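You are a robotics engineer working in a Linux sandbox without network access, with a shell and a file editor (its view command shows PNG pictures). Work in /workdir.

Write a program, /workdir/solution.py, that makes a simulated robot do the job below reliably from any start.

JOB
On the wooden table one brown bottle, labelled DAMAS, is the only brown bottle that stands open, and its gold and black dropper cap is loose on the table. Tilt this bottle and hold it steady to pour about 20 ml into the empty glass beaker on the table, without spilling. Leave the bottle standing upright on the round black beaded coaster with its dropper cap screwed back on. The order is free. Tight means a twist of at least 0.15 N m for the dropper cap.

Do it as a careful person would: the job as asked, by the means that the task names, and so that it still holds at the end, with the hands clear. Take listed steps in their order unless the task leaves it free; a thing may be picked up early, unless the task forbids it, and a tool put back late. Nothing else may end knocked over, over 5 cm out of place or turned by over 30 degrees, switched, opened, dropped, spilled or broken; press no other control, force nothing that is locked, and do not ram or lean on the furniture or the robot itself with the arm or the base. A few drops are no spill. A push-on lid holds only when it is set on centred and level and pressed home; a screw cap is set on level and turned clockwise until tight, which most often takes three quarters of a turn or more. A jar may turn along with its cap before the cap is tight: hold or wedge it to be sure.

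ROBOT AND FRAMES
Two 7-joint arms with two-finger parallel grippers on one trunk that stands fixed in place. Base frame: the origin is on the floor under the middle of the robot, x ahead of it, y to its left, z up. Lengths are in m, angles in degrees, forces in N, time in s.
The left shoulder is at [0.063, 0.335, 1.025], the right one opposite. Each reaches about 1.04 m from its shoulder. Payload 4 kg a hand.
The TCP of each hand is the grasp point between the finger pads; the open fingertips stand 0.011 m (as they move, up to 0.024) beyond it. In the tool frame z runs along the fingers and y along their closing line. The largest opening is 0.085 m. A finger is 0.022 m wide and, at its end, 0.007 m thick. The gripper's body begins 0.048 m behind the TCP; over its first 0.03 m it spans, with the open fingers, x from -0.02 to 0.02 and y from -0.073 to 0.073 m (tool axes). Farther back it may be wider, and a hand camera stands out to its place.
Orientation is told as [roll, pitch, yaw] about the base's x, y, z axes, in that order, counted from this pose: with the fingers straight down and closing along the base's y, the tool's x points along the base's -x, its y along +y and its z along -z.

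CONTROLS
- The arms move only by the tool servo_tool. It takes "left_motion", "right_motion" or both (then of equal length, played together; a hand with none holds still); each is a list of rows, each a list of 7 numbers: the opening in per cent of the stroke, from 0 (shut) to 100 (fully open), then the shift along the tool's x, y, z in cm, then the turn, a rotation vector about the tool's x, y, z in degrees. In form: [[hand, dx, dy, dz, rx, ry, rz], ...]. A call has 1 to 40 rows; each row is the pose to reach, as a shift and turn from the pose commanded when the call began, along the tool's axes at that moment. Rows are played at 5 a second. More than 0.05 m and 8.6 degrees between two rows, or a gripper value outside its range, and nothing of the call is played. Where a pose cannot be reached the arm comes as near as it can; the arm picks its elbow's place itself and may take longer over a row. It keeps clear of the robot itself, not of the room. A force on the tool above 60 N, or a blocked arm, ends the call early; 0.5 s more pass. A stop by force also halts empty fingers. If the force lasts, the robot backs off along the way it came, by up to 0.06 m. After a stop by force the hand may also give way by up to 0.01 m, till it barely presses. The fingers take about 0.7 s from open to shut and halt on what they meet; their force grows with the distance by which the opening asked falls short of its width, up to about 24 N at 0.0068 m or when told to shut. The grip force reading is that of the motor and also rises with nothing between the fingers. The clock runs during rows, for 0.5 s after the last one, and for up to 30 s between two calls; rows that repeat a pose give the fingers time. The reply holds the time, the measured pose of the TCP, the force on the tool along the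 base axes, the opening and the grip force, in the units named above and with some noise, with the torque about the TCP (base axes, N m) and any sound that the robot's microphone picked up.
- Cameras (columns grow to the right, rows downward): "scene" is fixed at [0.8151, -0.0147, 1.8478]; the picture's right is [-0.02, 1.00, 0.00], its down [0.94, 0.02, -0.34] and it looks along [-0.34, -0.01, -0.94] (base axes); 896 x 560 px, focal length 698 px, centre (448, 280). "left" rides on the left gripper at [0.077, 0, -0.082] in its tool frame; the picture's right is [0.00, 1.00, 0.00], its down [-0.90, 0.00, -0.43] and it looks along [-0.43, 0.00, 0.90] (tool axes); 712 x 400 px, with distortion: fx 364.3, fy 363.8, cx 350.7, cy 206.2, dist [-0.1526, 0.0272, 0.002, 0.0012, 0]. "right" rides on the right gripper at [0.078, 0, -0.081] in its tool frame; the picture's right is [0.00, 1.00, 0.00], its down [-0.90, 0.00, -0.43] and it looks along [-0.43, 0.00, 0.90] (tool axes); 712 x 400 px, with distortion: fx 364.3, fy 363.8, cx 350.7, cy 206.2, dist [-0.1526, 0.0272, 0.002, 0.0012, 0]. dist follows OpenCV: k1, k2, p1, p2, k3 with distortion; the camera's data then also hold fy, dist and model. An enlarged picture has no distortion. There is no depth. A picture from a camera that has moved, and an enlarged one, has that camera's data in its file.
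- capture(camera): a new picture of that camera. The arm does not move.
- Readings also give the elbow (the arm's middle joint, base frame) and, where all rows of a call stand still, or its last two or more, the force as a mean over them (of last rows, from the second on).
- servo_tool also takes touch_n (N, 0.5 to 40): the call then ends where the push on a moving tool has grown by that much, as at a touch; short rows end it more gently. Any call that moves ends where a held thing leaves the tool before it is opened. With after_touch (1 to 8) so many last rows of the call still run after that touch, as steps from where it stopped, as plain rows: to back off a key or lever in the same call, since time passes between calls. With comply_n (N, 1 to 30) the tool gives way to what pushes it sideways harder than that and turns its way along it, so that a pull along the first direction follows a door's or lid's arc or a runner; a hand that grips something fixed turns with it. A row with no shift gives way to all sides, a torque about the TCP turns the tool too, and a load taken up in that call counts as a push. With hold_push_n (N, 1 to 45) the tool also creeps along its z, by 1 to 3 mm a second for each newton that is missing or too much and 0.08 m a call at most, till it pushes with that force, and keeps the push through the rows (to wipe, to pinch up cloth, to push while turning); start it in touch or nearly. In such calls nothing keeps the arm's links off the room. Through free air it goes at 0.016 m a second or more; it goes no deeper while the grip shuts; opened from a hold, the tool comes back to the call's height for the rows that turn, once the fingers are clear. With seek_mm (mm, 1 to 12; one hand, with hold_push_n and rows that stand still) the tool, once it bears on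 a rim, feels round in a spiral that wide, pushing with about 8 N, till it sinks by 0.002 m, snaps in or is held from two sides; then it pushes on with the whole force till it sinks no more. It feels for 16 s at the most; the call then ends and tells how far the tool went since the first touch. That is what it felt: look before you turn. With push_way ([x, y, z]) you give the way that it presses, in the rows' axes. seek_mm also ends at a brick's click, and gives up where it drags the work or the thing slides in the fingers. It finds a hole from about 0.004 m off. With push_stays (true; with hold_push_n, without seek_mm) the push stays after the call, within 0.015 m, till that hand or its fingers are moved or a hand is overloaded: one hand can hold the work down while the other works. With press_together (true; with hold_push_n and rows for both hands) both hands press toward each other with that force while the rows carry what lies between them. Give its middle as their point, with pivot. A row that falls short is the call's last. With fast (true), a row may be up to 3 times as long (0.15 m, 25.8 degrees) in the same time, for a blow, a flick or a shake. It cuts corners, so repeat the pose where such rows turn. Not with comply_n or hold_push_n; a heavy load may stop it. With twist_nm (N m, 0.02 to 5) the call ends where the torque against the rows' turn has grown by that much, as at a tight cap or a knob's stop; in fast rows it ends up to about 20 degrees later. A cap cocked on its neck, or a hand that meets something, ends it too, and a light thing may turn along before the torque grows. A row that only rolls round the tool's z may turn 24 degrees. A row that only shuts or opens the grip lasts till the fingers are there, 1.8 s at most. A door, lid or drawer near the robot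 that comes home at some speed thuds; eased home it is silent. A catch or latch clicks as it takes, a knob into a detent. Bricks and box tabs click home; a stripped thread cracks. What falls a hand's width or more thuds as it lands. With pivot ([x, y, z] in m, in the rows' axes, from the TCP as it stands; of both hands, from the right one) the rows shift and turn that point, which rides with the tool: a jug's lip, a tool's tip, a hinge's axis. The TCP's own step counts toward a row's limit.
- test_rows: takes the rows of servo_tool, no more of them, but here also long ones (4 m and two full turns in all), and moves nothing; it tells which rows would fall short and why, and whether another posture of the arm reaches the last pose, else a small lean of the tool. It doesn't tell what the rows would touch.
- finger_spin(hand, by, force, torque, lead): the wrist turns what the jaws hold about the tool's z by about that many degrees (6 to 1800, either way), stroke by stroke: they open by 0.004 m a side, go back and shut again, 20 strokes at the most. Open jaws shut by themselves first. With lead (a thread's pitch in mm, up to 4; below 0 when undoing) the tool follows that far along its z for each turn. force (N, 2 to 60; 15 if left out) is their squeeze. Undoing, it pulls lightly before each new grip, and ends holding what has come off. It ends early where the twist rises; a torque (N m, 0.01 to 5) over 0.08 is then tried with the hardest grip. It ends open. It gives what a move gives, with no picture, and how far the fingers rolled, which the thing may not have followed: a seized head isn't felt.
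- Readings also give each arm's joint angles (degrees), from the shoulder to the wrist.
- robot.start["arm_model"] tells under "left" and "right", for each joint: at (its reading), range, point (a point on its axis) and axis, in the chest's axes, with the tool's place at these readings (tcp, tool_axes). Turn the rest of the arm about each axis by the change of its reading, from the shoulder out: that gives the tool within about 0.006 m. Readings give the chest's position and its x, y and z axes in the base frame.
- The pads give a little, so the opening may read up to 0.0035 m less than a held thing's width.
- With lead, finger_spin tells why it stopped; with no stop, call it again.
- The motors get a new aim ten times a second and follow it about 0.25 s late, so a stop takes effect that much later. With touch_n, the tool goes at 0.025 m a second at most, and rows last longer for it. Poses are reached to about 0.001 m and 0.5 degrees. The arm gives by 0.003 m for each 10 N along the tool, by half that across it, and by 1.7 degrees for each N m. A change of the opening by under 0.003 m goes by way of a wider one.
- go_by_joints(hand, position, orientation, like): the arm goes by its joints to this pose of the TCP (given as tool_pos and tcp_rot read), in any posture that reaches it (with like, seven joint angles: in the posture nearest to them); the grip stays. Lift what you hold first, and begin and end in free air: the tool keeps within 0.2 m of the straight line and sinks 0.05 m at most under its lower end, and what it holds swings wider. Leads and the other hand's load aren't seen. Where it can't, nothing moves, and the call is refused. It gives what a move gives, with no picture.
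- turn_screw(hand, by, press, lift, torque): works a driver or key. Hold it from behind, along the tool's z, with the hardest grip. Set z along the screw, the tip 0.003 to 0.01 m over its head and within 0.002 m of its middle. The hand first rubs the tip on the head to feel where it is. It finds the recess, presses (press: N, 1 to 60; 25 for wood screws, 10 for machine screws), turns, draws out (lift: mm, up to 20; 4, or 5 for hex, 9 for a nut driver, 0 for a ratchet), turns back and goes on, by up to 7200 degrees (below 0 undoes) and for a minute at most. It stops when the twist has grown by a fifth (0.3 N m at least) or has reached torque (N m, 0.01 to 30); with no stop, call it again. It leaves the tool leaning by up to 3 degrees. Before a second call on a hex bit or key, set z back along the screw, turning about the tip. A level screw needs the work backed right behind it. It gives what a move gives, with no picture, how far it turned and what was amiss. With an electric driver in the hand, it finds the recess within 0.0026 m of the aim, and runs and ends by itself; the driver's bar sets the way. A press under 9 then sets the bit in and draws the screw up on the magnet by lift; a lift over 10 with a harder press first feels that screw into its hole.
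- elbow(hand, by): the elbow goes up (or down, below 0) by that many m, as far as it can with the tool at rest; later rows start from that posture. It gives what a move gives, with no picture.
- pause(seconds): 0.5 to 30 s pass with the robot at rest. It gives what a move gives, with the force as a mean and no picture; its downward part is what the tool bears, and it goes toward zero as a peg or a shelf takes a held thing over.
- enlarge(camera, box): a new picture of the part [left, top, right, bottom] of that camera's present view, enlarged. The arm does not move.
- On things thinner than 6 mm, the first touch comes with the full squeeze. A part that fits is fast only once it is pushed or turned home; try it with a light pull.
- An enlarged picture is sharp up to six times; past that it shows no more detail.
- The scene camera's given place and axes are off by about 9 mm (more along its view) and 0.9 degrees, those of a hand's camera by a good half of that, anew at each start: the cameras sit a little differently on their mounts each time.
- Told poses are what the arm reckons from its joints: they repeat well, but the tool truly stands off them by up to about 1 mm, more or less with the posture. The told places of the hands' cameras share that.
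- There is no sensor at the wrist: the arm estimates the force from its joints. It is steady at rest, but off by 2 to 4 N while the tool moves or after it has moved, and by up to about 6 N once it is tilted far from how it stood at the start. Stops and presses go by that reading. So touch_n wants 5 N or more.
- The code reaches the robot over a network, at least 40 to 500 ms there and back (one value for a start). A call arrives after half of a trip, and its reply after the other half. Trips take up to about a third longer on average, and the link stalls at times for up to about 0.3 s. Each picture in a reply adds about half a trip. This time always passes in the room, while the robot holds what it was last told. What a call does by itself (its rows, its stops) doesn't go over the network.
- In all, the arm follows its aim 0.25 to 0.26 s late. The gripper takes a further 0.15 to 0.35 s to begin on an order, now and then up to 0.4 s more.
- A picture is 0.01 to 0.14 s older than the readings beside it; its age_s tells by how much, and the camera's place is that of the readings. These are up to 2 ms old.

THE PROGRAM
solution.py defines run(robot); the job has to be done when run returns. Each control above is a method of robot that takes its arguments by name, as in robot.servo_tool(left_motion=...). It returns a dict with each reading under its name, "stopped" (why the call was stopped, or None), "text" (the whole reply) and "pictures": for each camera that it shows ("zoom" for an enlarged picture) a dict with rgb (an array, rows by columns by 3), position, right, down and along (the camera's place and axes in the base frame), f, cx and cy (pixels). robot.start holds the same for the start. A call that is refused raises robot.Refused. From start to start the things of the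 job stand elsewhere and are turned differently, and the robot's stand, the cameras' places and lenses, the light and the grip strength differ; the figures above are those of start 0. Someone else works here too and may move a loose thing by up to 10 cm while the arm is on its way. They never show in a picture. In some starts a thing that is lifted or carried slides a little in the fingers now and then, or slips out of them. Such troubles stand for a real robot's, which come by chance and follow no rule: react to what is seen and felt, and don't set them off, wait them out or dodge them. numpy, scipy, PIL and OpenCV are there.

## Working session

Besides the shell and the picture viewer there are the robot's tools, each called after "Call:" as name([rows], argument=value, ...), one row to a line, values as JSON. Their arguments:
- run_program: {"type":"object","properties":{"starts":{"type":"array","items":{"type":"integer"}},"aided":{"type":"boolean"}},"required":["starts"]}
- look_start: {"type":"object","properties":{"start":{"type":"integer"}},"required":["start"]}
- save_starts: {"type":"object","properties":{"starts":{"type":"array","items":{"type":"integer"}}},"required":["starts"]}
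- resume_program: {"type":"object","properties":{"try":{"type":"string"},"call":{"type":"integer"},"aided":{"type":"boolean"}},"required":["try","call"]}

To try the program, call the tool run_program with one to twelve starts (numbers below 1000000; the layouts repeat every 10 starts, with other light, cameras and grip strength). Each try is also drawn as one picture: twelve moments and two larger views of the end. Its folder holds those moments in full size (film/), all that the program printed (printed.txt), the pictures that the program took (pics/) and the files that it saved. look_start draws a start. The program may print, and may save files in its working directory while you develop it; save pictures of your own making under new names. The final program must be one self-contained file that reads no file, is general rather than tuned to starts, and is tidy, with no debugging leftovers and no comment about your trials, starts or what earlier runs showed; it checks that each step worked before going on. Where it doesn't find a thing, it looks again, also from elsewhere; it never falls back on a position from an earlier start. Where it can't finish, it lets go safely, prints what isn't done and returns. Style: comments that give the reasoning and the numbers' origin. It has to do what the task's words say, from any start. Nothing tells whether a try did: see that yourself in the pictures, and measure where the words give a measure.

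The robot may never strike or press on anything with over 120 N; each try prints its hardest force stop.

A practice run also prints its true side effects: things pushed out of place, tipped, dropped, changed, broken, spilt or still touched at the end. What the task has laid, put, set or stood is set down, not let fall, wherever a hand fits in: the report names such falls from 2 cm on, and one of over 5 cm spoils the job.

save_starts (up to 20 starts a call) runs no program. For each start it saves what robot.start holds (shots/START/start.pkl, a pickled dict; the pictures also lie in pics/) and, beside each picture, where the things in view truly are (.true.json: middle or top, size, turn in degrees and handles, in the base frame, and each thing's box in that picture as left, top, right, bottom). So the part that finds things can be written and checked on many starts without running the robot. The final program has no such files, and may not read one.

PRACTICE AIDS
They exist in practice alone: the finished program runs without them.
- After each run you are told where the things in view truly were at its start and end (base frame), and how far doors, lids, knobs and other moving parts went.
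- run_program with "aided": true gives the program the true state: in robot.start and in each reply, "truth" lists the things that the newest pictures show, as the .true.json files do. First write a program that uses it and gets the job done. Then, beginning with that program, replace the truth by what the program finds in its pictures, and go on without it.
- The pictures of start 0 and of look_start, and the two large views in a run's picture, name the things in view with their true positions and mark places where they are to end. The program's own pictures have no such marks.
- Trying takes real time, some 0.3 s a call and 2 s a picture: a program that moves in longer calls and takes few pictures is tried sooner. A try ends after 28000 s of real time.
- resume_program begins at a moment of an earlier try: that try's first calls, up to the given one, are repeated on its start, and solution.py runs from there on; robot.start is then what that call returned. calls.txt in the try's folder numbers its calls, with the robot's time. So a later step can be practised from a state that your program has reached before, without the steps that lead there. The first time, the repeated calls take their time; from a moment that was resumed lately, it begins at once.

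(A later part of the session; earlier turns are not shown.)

```bash
cd /workdir/dev/src; cat 60_bench.py 70_gauge.py
```

```text
# ---------------------------------------------------------------- the table

TRIES = 4
# The least match in a plan, and the least share of an outline on edges, that count as found.
LEAST_MATCH = {"bottle": 0.55, "beaker": 0.3, "coaster": 0.6, "cap": 0.45}
LEAST_SUPPORT = {"bottle": 0.33, "beaker": 0.3, "coaster": 0.3, "cap": 0.3}


def points_of(name, pose):
    return pose.carry(np.vstack([cloud for cloud, _ in SHAPES[name]]))


def best_fit(name, fits):
    """Of fits from ever wider searches the nearest, unless a wider one is clearly better; or None."""
    best, least = None, LEAST_SUPPORT[name]
    for pose, support in fits:
        if support.mean() > least:
            best, least = pose, support.mean() + 0.05
    return best


class Bench:
    """The two hands, what is known of the table, and the ways to look and move over it."""

    def __init__(self, robot):
        self.robot = robot
        readings = dict(robot.start)
        self.left, self.right = Hand(robot, "left", readings), Hand(robot, "right", readings)
        self.table = 0.94           # a first guess; the first close look at the bottle measures it
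        self.scene_error = None     # what that same look adds to the scene camera's places
        self.things = {}

    def hand_points(self):
        return np.vstack([hand.pose.carry(hand.bulk()) for hand in (self.left, self.right)])

    def look_down(self, y):
        """A plan of the table from the left hand, high before it, whose camera then looks down."""
        left = self.left
        goal = Pose([0.50, y, self.table + 0.32], attitude(-25, 48))
        self.travel(left, goal @ Pose(axes=turn(Z, -left.twist_to(goal.axes))))
        left.change_posture(goal, [-65, 45, -134, 88, 58, 85, -28])
        return Overhead(left.view(), self.table)

    def note(self, plan, names, error=0.0):
        """Takes the places of these things from a plan; returns those that it doesn't show."""
        missing = []
        for name in names:
            pose, match = plan.find(name, self.hand_points())
            if match > LEAST_MATCH[name]:
                self.things[name] = pose + error
            else:
                missing.append(name)
        return missing

    def survey(self, *names):
        """Finds things from above: with the scene camera, and else with the left hand's."""
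        picture = self.robot.capture(camera="scene")["pictures"]["scene"]
        error = np.zeros(3) if self.scene_error is None else self.scene_error
        names = self.note(Overhead(View(picture), self.table), names, error)
        for y in (0.28, 0.1):
            if names and not self.left.holds:
                names = self.note(self.look_down(y), names)
        if names:
            raise Unfinished(f"can't find the {' and the '.join(names)}")

    def sight(self, hand, name, sharp=False):
        """Measures a thing on the table with a hand's camera; false if it isn't seen.

        With sharp, an enlarged picture settles the last millimetre.
        """
        view, shape = hand.view(), SHAPES[name]
        swing = 16 if name == "cap" else 0
        # First within the scene camera's error, then as far as someone may have moved it.
        pose = best_fit(name, [fit(view, shape, self.things[name], reach, (X, Y), Z, swing)
                               for reach in (0.01, 0.035, 0.12)])
        if pose is None:
            return False
        if sharp:
            view = hand.close_up(view, points_of(name, pose))
            pose, _ = refine(view, shape, pose, (X, Y), [Z] if swing else [])
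        if self.scene_error is None:
            pose, _ = refine(view, shape, pose, (X, Y, Z), reaches=(6, 5, 4, 3, 2, 2))
            self.scene_error = (pose.at - self.things[name].at) * [1, 1, 0]
            shift = self.scene_error + (pose.at[2] - self.table) * Z
            self.things = {other: place + shift for other, place in self.things.items()}
            self.table = pose.at[2]
        self.things[name] = pose
        return True

    def check_load(self, hand, sharp=False):
        """Measures how the held thing sits in the fingers, in case it has slid."""
        view, tool, shape = hand.view(), hand.pose, SHAPES[hand.holds]
        x, y, z = tool.axes.T
        # Between two flat pads it can only shift along them or swing about the closing line.
        pose = best_fit(hand.holds, [fit(view, shape, tool @ hand.load, reach, (x, z), y, swing, loose=True)
                                     for reach, swing in ((0.003, 0), (0.02, 0), (0.02, 20))])
        if pose is None:
            return False
        if sharp:
            view = hand.close_up(view, points_of(hand.holds, pose))
            pose, _ = refine(view, shape, pose, (x, y, z), (x, y, z))
        hand.load = tool.inverse() @ pose
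        return True

    def clearance(self, hand, poses, spare=()):
        """The least gap between a hand with its load and the table or the things on it."""
        bulk = hand.bulk()
        points = np.vstack([pose.carry(bulk) for pose in poses])
        gap = points[:, 2].min() - self.table
        for name, pose in self.things.items():
            if name in (*spare, self.left.holds, self.right.holds):
                continue
            # Each thing counts as an upright post, the lying cap as a row of them.
            radius, top = {"bottle": (BOTTLE_RADIUS, BOTTLE_HEIGHT), "beaker": (BEAKER_RADIUS, BEAKER_HEIGHT),
                           "coaster": (COASTER_RADIUS, COASTER_HEIGHT), "cap": (COLLAR_RADIUS, 0.029)}[name]
            for along in (0.015, -0.015, -0.05, -0.085) if name == "cap" else (0,):
                side = np.linalg.norm(points[:, :2] - pose.carry(along * Z)[:2], axis=1) - radius
                gap = min(gap, np.maximum(side, points[:, 2] - pose.at[2] - top).min())
        return gap

    def travel(self, hand, goal, pace=BRISK):
        """Goes to a pose on the lowest way that keeps 20 mm from everything, or as much as its ends do."""
        start = hand.pose
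        need = min(0.02, self.clearance(hand, [start, goal]) - 0.002)
        for top in min(start.at[2], goal.at[2]) + np.arange(0, 0.25, 0.025):
            stops = [pose + max(top - pose.at[2], 0) * Z for pose in (start, goal)] + [goal]
            if self.clearance(hand, route(start, stops, CAREFUL)) > need:
                break
        hand.go(*stops, pace=pace)

    def choose(self, hand, ways, spare=()):
        """Of several ways (lists of poses), best liked first, the first with room and reach enough."""
        def merit(way):
            return min(self.clearance(hand, way, spare), *(hand.slack(pose) for pose in way), 0.018)

        return max(ways, key=lambda way: round(merit(way), 3))

    def close_in(self, hand, name, plan, sharp=False, pace=BRISK):
        """Takes a hand toward a thing and looks at it on the way, since it may be moved meanwhile.

        plan() gives the poses to look from and, last, the goal. Returns the goal as the last look
        has placed it.
        """
        for _ in range(TRIES):
            *stations, goal = [self.things[name].inverse() @ pose for pose in plan()]
            for station in stations:
                expected = self.things[name]
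                self.travel(hand, expected @ station, pace)
                if not self.sight(hand, name, sharp and station is stations[-1]):
                    hand.go(hand.pose.backed(0.05) + 0.05 * Z)
                    self.survey(name)
                    break
                if apart(expected.at, self.things[name].at) > (0.01 if station is stations[-1] else 0.04):
                    break
            else:
                return self.things[name] @ goal
        raise Unfinished(f"can't get a steady look at the {name}")


# ---------------------------------------------------------------- the beaker from the side

# The glass shows by thin dark lines: one up each wall and one round the foot (radii, height; m).
WALL_LINE, FOOT_LINE, FOOT_HEIGHT = 0.0231, 0.0235, 0.001
BORE, BEAKER_FLOOR = 0.0239, 0.0015     # inner radius by the spacing of the scale, and floor


def dark_line(profile, span):
    """How much darker each place of a profile is than those span entries to either side."""
    padded = np.pad(profile, span, mode="edge")
    return np.minimum(padded[:-2 * span], padded[2 * span:]) - profile


def arc(radius, heading, spread):
    return radius * np.array([bearing(heading + angle) for angle in np.linspace(-spread, spread, 41)])


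def locate_glass(view, guess):
    """The beaker's foot, from a close side view of it, up to 12 mm from a guess; or None."""
    def tone(points):
        return np.log(view.sample(view.pixels(points), 0.7).mean(-1) + 5)

    eye = view.camera.at
    side = bearing(heading_of(guess - eye) + 90)
    across, heights = np.arange(-0.042, 0.042, 0.0001), np.arange(0.010, 0.036, 0.0005)
    # The median over the height keeps upright lines and drops wood grain and things behind.
    slope = np.median(np.gradient(tone(guess + np.outer(across, side) + heights[:, None, None] * Z), axis=1), 0)
    line = np.maximum(dark_line(np.cumsum(slope), 7), 0)
    busy = np.convolve(np.abs(slope), np.ones(11), "same")
    # The glass ends in an edge 2 mm outside each wall line, and beyond that the picture is calm.
    walls = [np.sqrt(line * np.roll(busy, 19 * way)) - np.roll(busy, 35 * way) for way in (1, -1)]
    scales = (across - across[:, None]) / (2 * WALL_LINE)
    pairs = np.where(np.abs(scales - 1) < 0.07, walls[0][:, None] + walls[1], -1)
    first, second = np.unravel_index(pairs.argmax(), pairs.shape)
    # The walls' spacing gives the distance, and then the foot's line gives the height.
    foot = eye + (guess + (across[first] + across[second]) / 2 * side - eye) / scales[first, second]
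    foot[2] = guess[2]
    lifts = np.arange(-0.006, 0.006, 0.0001)
    rim = dark_line(tone(foot + arc(FOOT_LINE, heading_of(eye - foot), 60) + lifts[:, None, None] * Z).mean(1), 7)
    locate_glass.q=(walls[0][first], walls[1][second], rim.max())
    if min(walls[0][first], walls[1][second], rim.max()) < 0.015:
        return None
    return foot + (lifts[rim.argmax()] - FOOT_HEIGHT) * Z


def millilitres(view, foot):
    """The beaker's contents, by the far edge of the surface.

    The liquid looks bluer than the wood behind it, whereas a shadow only darkens the wood.
    """
    heights = np.arange(-0.002, 0.028, 0.0002)
    points = foot + arc(BORE, heading_of(foot - view.camera.at), 55) + heights[:, None, None] * Z
    colours = np.log(view.sample(view.pixels(points), 1.0) + 5)
    blue = cv2.blur(colours[..., 2] - colours[..., 0], (1, 7))
    # The clip keeps the blue scale and drops on the wall from outvoting a whole arc.
    steps = np.clip(blue[:-10] - blue[10:], -0.15, 0.15).mean(axis=1)
    millilitres.q=(heights[5:-5],steps)
    if steps.max() < 0.04:
        return 0.0
    return max(0.0, 1e6 * np.pi * BORE ** 2 * (heights[5 + steps.argmax()] - BEAKER_FLOOR))
```

```bash
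cd /workdir/dev/src; cat 80_job.py 90_run.py
```

```text
# ---------------------------------------------------------------- the job

WANTED_ML = 20.0
# Near level, a degree of tilt frees a wedge 41 mm wide and 100 mm long, 75 mm from the lip.
ML_PER_DEGREE = 5.5
SEATED = 0.1245     # height of the collar's middle when the cap rests on the thread
CAPPING = -35       # the left hand's heading at the bottle, square to the right hand's
STEADYING = 55


def near(liked, spread):
    """Headings up to spread from the liked one, nearest first."""
    return sorted(range(liked - spread, liked + spread + 1, 10), key=lambda heading: abs(heading - liked))


class Job(Bench):
    """The right hand handles the bottle; the left one watches the pour and handles the cap."""

    def __init__(self, robot):
        super().__init__(robot)
        self.gauge = None

    def resting_pose(self):
        """Where the right hand waits: above all things, and out of the left hand's way."""
        return Pose([0.58, -0.16, self.table + 0.22], attitude(30, 15))

    def prepare(self):
        left, right = self.left, self.right
        for hand in (left, right):
            if hand.reading("width") < STROKE - 0.001 or not hand.calibrate(
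                    self.robot.start["pictures"][hand.name]):
                hand.open_to(STROKE)
                hand.calibrate(hand.call("capture", camera=hand.name)["pictures"][hand.name])
        self.survey("bottle", "beaker", "coaster", "cap")
        # The wrist must bend the other way to hold the hand level, which takes a move by joints.
        rest = self.resting_pose()
        right.roll_for(rest.axes)
        right.go(Pose(rest.at + [-0.08, 0, 0.04], attitude(30, 55)))
        right.change_posture(rest, [0, 5, 0, 127, 48, -34, -35])
        left.roll_for(attitude(-55, 45, 180))

    # ------------------------------------------------------------ the bottle

    def take_bottle(self, liked, low=False):
        """Grips the bottle from the side.

        Tipped by 15 degrees the hand's motor block passes over the coaster. The low grip is for
        capping: it keeps the hand's camera under the other hand's knuckles.
        """
        right = self.right
        height, pitch, short = (0.062, 6, 0.004) if low else (0.067, 15, 0.0)

        def plan():
            goals = [Pose(self.things["bottle"].at + height * Z, attitude(heading, pitch)).backed(short)
                     for heading in near(liked, 10 if low else 40)]
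            return self.choose(right, [[goal.backed(0.13) + 0.02 * Z, goal.backed(0.065), goal]
                                       for goal in goals], spare=["bottle"])

        for _ in range(TRIES):
            right.open_to(STROKE)
            right.go(self.close_in(right, "bottle", plan), pace=SLOW)
            if right.grasp("bottle", self.things["bottle"]) and self.check_load(right):
                return
            self.release(right)
        raise Unfinished("can't get hold of the bottle")

    def release(self, hand):
        if hand.holds:
            self.things[hand.holds] = Pose((hand.pose @ hand.load).at)
        hand.open_to(STROKE)
        hand.go(hand.pose.backed(0.07), pace=CAREFUL)

    def bottle_at(self, foot, heading):
        """The right hand's pose that has the bottle upright with its foot there."""
        inside = self.right.load.inverse()
        return Pose(foot, turn(Z, heading - heading_of(inside.axes[:, 2]))) @ inside

    def lift_bottle(self, height):
        right = self.right
        right.go(right.pose + height * Z, pace=SLOW)
        self.check_load(right)

    def set_bottle_down(self, foot, heading):
        """Lowers the bottle till it stands, from a pose just above foot."""
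        right = self.right
        self.check_load(right)
        right.go(self.bottle_at(foot + 0.006 * Z, heading), pace=SLOW)
        if not right.press_down(0.03):
            raise Unfinished("nothing bears the bottle")
        self.release(right)

    # ------------------------------------------------------------ pouring

    def pouring_pose(self, heading, tilt):
        """The bottle leans to the hand's left, with its lip 8 mm short of the beaker's middle.

        Level, the lip is 25 mm over the rim and the bottle's belly 10 mm. While the bottle is
        steeper, the lip stays higher and farther back, or the lower finger would meet the glass.
        """
        spout, steep = bearing(heading + 90), np.cos(np.radians(tilt))
        lip = (self.things["beaker"].at - (0.008 + 0.1 * max(steep - 0.3, 0)) * spout
               + (BEAKER_HEIGHT + 0.025 + BOTTLE_HEIGHT * max(steep - 0.15, 0)) * Z)
        upright = self.bottle_at(-BOTTLE_HEIGHT * Z - NECK_RADIUS * spout, heading)
        return Pose(lip, turn(bearing(heading), -tilt)) @ upright

    def pouring_way(self):
        """From upright beside the beaker, and higher than its rim, to level over it."""
        beaker = self.things["beaker"].at
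        ways = [[self.bottle_at(beaker - 0.085 * bearing(heading + 90) + 0.085 * Z, heading),
                 *(self.pouring_pose(heading, tilt) for tilt in (45, 65, 90))] for heading in near(0, 40)]
        return self.choose(self.right, ways, spare=["beaker"])

    def watching_pose(self, heading):
        """The left camera, under its hand, faces the bottle's mouth and looks 20 degrees down."""
        ways = []
        for side in near(heading - 55, 20):
            axes = attitude(side, 45, 180)
            eye = self.things["beaker"].at - 0.27 * bearing(side) + 0.11 * Z
            ways.append([Pose(eye - axes @ [0.077, 0, -0.082], axes)])
        return self.choose(self.left, ways)[0]

    def beaker_picture(self):
        return self.left.close_up(self.whole, self.things["beaker"].carry(lathe((-2, 30), (30, 30))))

    def sight_beaker(self):
        self.whole = self.left.view()
        self.foot = locate_glass(self.beaker_picture(), self.things["beaker"].at)
        if self.foot is not None:
            self.things["beaker"] = Pose([*self.foot[:2], self.table])
        return self.foot is not None

    def line_up(self):
        left, right = self.left, self.right
        for _ in range(TRIES):
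            waiting = self.pouring_way()[0]
            heading = round(heading_of(waiting.axes[:, 2]))
            self.travel(right, waiting, CAREFUL)
            left.roll_for(attitude(heading - 55, 45, 180))
            self.travel(left, self.watching_pose(heading))
            if self.sight_beaker():
                self.check_load(right)
                right.go(*(self.pouring_pose(heading, angle) for angle in (45, 57, 68)), pace=CAREFUL)
                self.check_load(right)
                if self.sight_beaker():
                    return heading, waiting
                right.go(right.pose + 0.05 * Z, waiting, pace=CAREFUL)
            self.survey("beaker")
        raise Unfinished("the beaker doesn't stay in place")

    def pour(self):
        left, right = self.left, self.right
        if not right.holds:
            self.take_bottle(30)
            self.lift_bottle(0.04)
        heading, waiting = self.line_up()
        tilt, poured = 78.0, 0.0
        while poured < 19 and tilt < 95:
            tilt += 1.5
            right.go(self.pouring_pose(heading, tilt), pace=SLOW, rest=3)
            for k in range(4 if tilt > 83 else 1):
                if k:
                    right.call("pause", seconds=1.2)
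                poured = millilitres(self.beaker_picture(), self.foot)
                print(f"tilt {tilt:.1f} t {right.readings['time_s']:.1f}: {poured:.1f} ml", millilitres.q[1].max().round(3))
        right.go(self.pouring_pose(heading, tilt - 12), pace=SLOW, rest=8)
        poured = millilitres(self.beaker_picture(), self.foot)
        print(f"The beaker holds about {poured:.1f} ml.")
        left.view()
        right.go(*(self.pouring_pose(heading, angle) for angle in (60, 45)), waiting, pace=CAREFUL)

    # ------------------------------------------------------------ capping

    def park_bottle(self):
        """Stands the bottle on bare table where the left hand can reach it from above."""
        left, right = self.left, self.right
        if not right.holds:
            self.take_bottle(30)
            self.lift_bottle(0.04)
        plan = self.look_down(0.28)
        self.note(plan, ["cap"])
        cap = self.things["cap"]
        places = plan.open_places(BOTTLE_RADIUS + 0.018)
        # The left hand's knuckles need 0.1 m beside the cap; the right hand needs room behind.
        aside = np.abs((places - cap.at) @ np.cross(cap.axes[:, 2], Z)) > 0.11
        places = sorted(places[aside], key=lambda place: apart(place, [0.57, 0.25]))
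        for place in places[:200]:
            above = Pose(place + 0.16 * Z, attitude(CAPPING, 90))
            steady = Pose(place + 0.075 * Z, attitude(STEADYING, 6))
            if left.slack(above) > 0.02 and self.clearance(right, [steady.backed(0.1), steady]) > 0.004:
                break
        else:
            raise Unfinished("no room on the table to cap the bottle")
        self.travel(right, self.bottle_at(place + 0.03 * Z, STEADYING), CAREFUL)
        self.set_bottle_down(place, STEADYING)
        if not self.sight(right, "bottle"):
            raise Unfinished("the bottle isn't standing where it was set")
        self.travel(right, self.resting_pose())

    def take_cap(self):
        """Grips the collar from the bulb's side, 50 degrees below level, 7 mm from the fingertips.

        Rolled over, that grip holds the tube upright in full view of the hand's camera.
        """
        left = self.left

        def plan():
            cap = self.things["cap"]
            goal = Pose(cap.at, attitude(heading_of(-cap.axes[:, 2]), 50)).backed(0.0165)
            return [goal.backed(0.11), goal.backed(0.045), goal]

        for _ in range(TRIES):
            left.open_to(0.06)
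            left.roll_for(plan()[0].axes)
            left.go(self.close_in(left, "cap", plan, sharp=True), pace=SLOW)
            if left.grasp("cap", self.things["cap"]):
                left.go(left.pose + 0.03 * Z, pace=SLOW)
                return
            left.open_to(0.06)
            left.go(left.pose.backed(0.07))
        raise Unfinished("can't get hold of the cap")

    def cap_at(self, height, back=0.0):
        """The left hand's pose that has the cap upright, its collar this far over the bottle's foot."""
        inside = self.left.load.inverse()
        collar = self.things["bottle"].at + height * Z - back * bearing(CAPPING)
        return Pose(collar, turn(Z, CAPPING - heading_of(inside.axes[:, 2]))) @ inside

    def fit_cap(self):
        left, right = self.left, self.right
        clear = BOTTLE_HEIGHT + TUBE_LENGTH + 0.02
        self.take_cap()
        self.travel(left, Pose(self.cap_at(clear + 0.01, 0.09).at, attitude(CAPPING, 40)), CAREFUL)
        left.roll_for(self.cap_at(clear).axes)
        left.go(self.cap_at(clear, 0.09), pace=CAREFUL)
        self.take_bottle(STEADYING, low=True)
        for _ in range(TRIES):
            self.check_load(left, sharp=True)
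            self.sight(left, "bottle", sharp=True)
            left.go(self.cap_at(clear), self.cap_at(clear - 0.01), pace=CAREFUL)
            right.view()
            if not left.follow(route(left.pose, [self.cap_at(SEATED + 0.028)], (0.005, 3)), touch_n=6):
                self.check_load(left, sharp=True)
                self.sight(left, "bottle", sharp=True)
                right.view()
                left.go(self.cap_at(SEATED + 0.018), pace=SLOW)
                right.view()
                left.view()
                left.press_down(0.026)
                right.view()
                height = (left.pose @ left.load).at[2] - self.table
                print(f"collar at {height:.4f}")
                if height < SEATED + 0.004:
                    left.open_to(0.06)
                    self.things["cap"] = Pose(self.things["bottle"].at + SEATED * Z)
                    return
            left.go(self.cap_at(clear), self.cap_at(clear, 0.09), pace=SLOW)
        raise Unfinished("the cap doesn't go onto the neck")

    def screw_cap(self):
        left = self.left
        # From above, the fingertips end level with the collar's lower edge, clear of the shoulder.
        collar = Pose(self.things["bottle"].at + (SEATED + 0.0135) * Z, attitude(CAPPING, 90, 110))
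        self.right.view()
        left.go(Pose(collar.at + 0.004 * Z, attitude(CAPPING, 72, 180)), collar + 0.004 * Z, pace=CAREFUL)
        left.view()
        left.go(collar, pace=SLOW)
        for _ in range(TRIES):
            reply = left.call("finger_spin", hand="left", by=900, force=24, torque=0.3, lead=2.5)
            print(reply["fingers rolled"], reply["stopped"])
            if reply["stopped"]:
                break
        left.open_to(STROKE)
        left.go(left.pose + 0.03 * Z, pace=CAREFUL)
        self.right.view()

    # ------------------------------------------------------------ the coaster

    def shelve_bottle(self):
        left, right = self.left, self.right
        plan = self.look_down(0.12)
        self.things.pop("cap", None)
        self.note(plan, ["coaster", "beaker"])
        if not right.holds:
            self.take_bottle(30)
        self.lift_bottle(0.035)
        for _ in range(TRIES):
            expected = self.things["coaster"]
            foot = expected.at + COASTER_FLOOR * Z
            ways = [[self.bottle_at(foot + 0.025 * Z, heading), self.bottle_at(foot, heading),
                     self.bottle_at(foot, heading).backed(0.07)] for heading in near(40, 40)]
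            hover = self.choose(right, ways, spare=["coaster"])[0]
            self.travel(right, hover, CAREFUL)
            if not self.sight(left, "coaster"):
                self.survey("coaster")
            if apart(expected.at, self.things["coaster"].at) < 0.01:
                break
        self.set_bottle_down(self.things["coaster"].at + COASTER_FLOOR * Z, heading_of(hover.axes[:, 2]))
        right.go(right.pose.backed(0.03) + 0.1 * Z)
        left.view()


def run(robot):
    job = Job(robot)
    for step in (job.prepare, job.pour, job.park_bottle, job.fit_cap, job.screw_cap, job.shelve_bottle):
        step()
```

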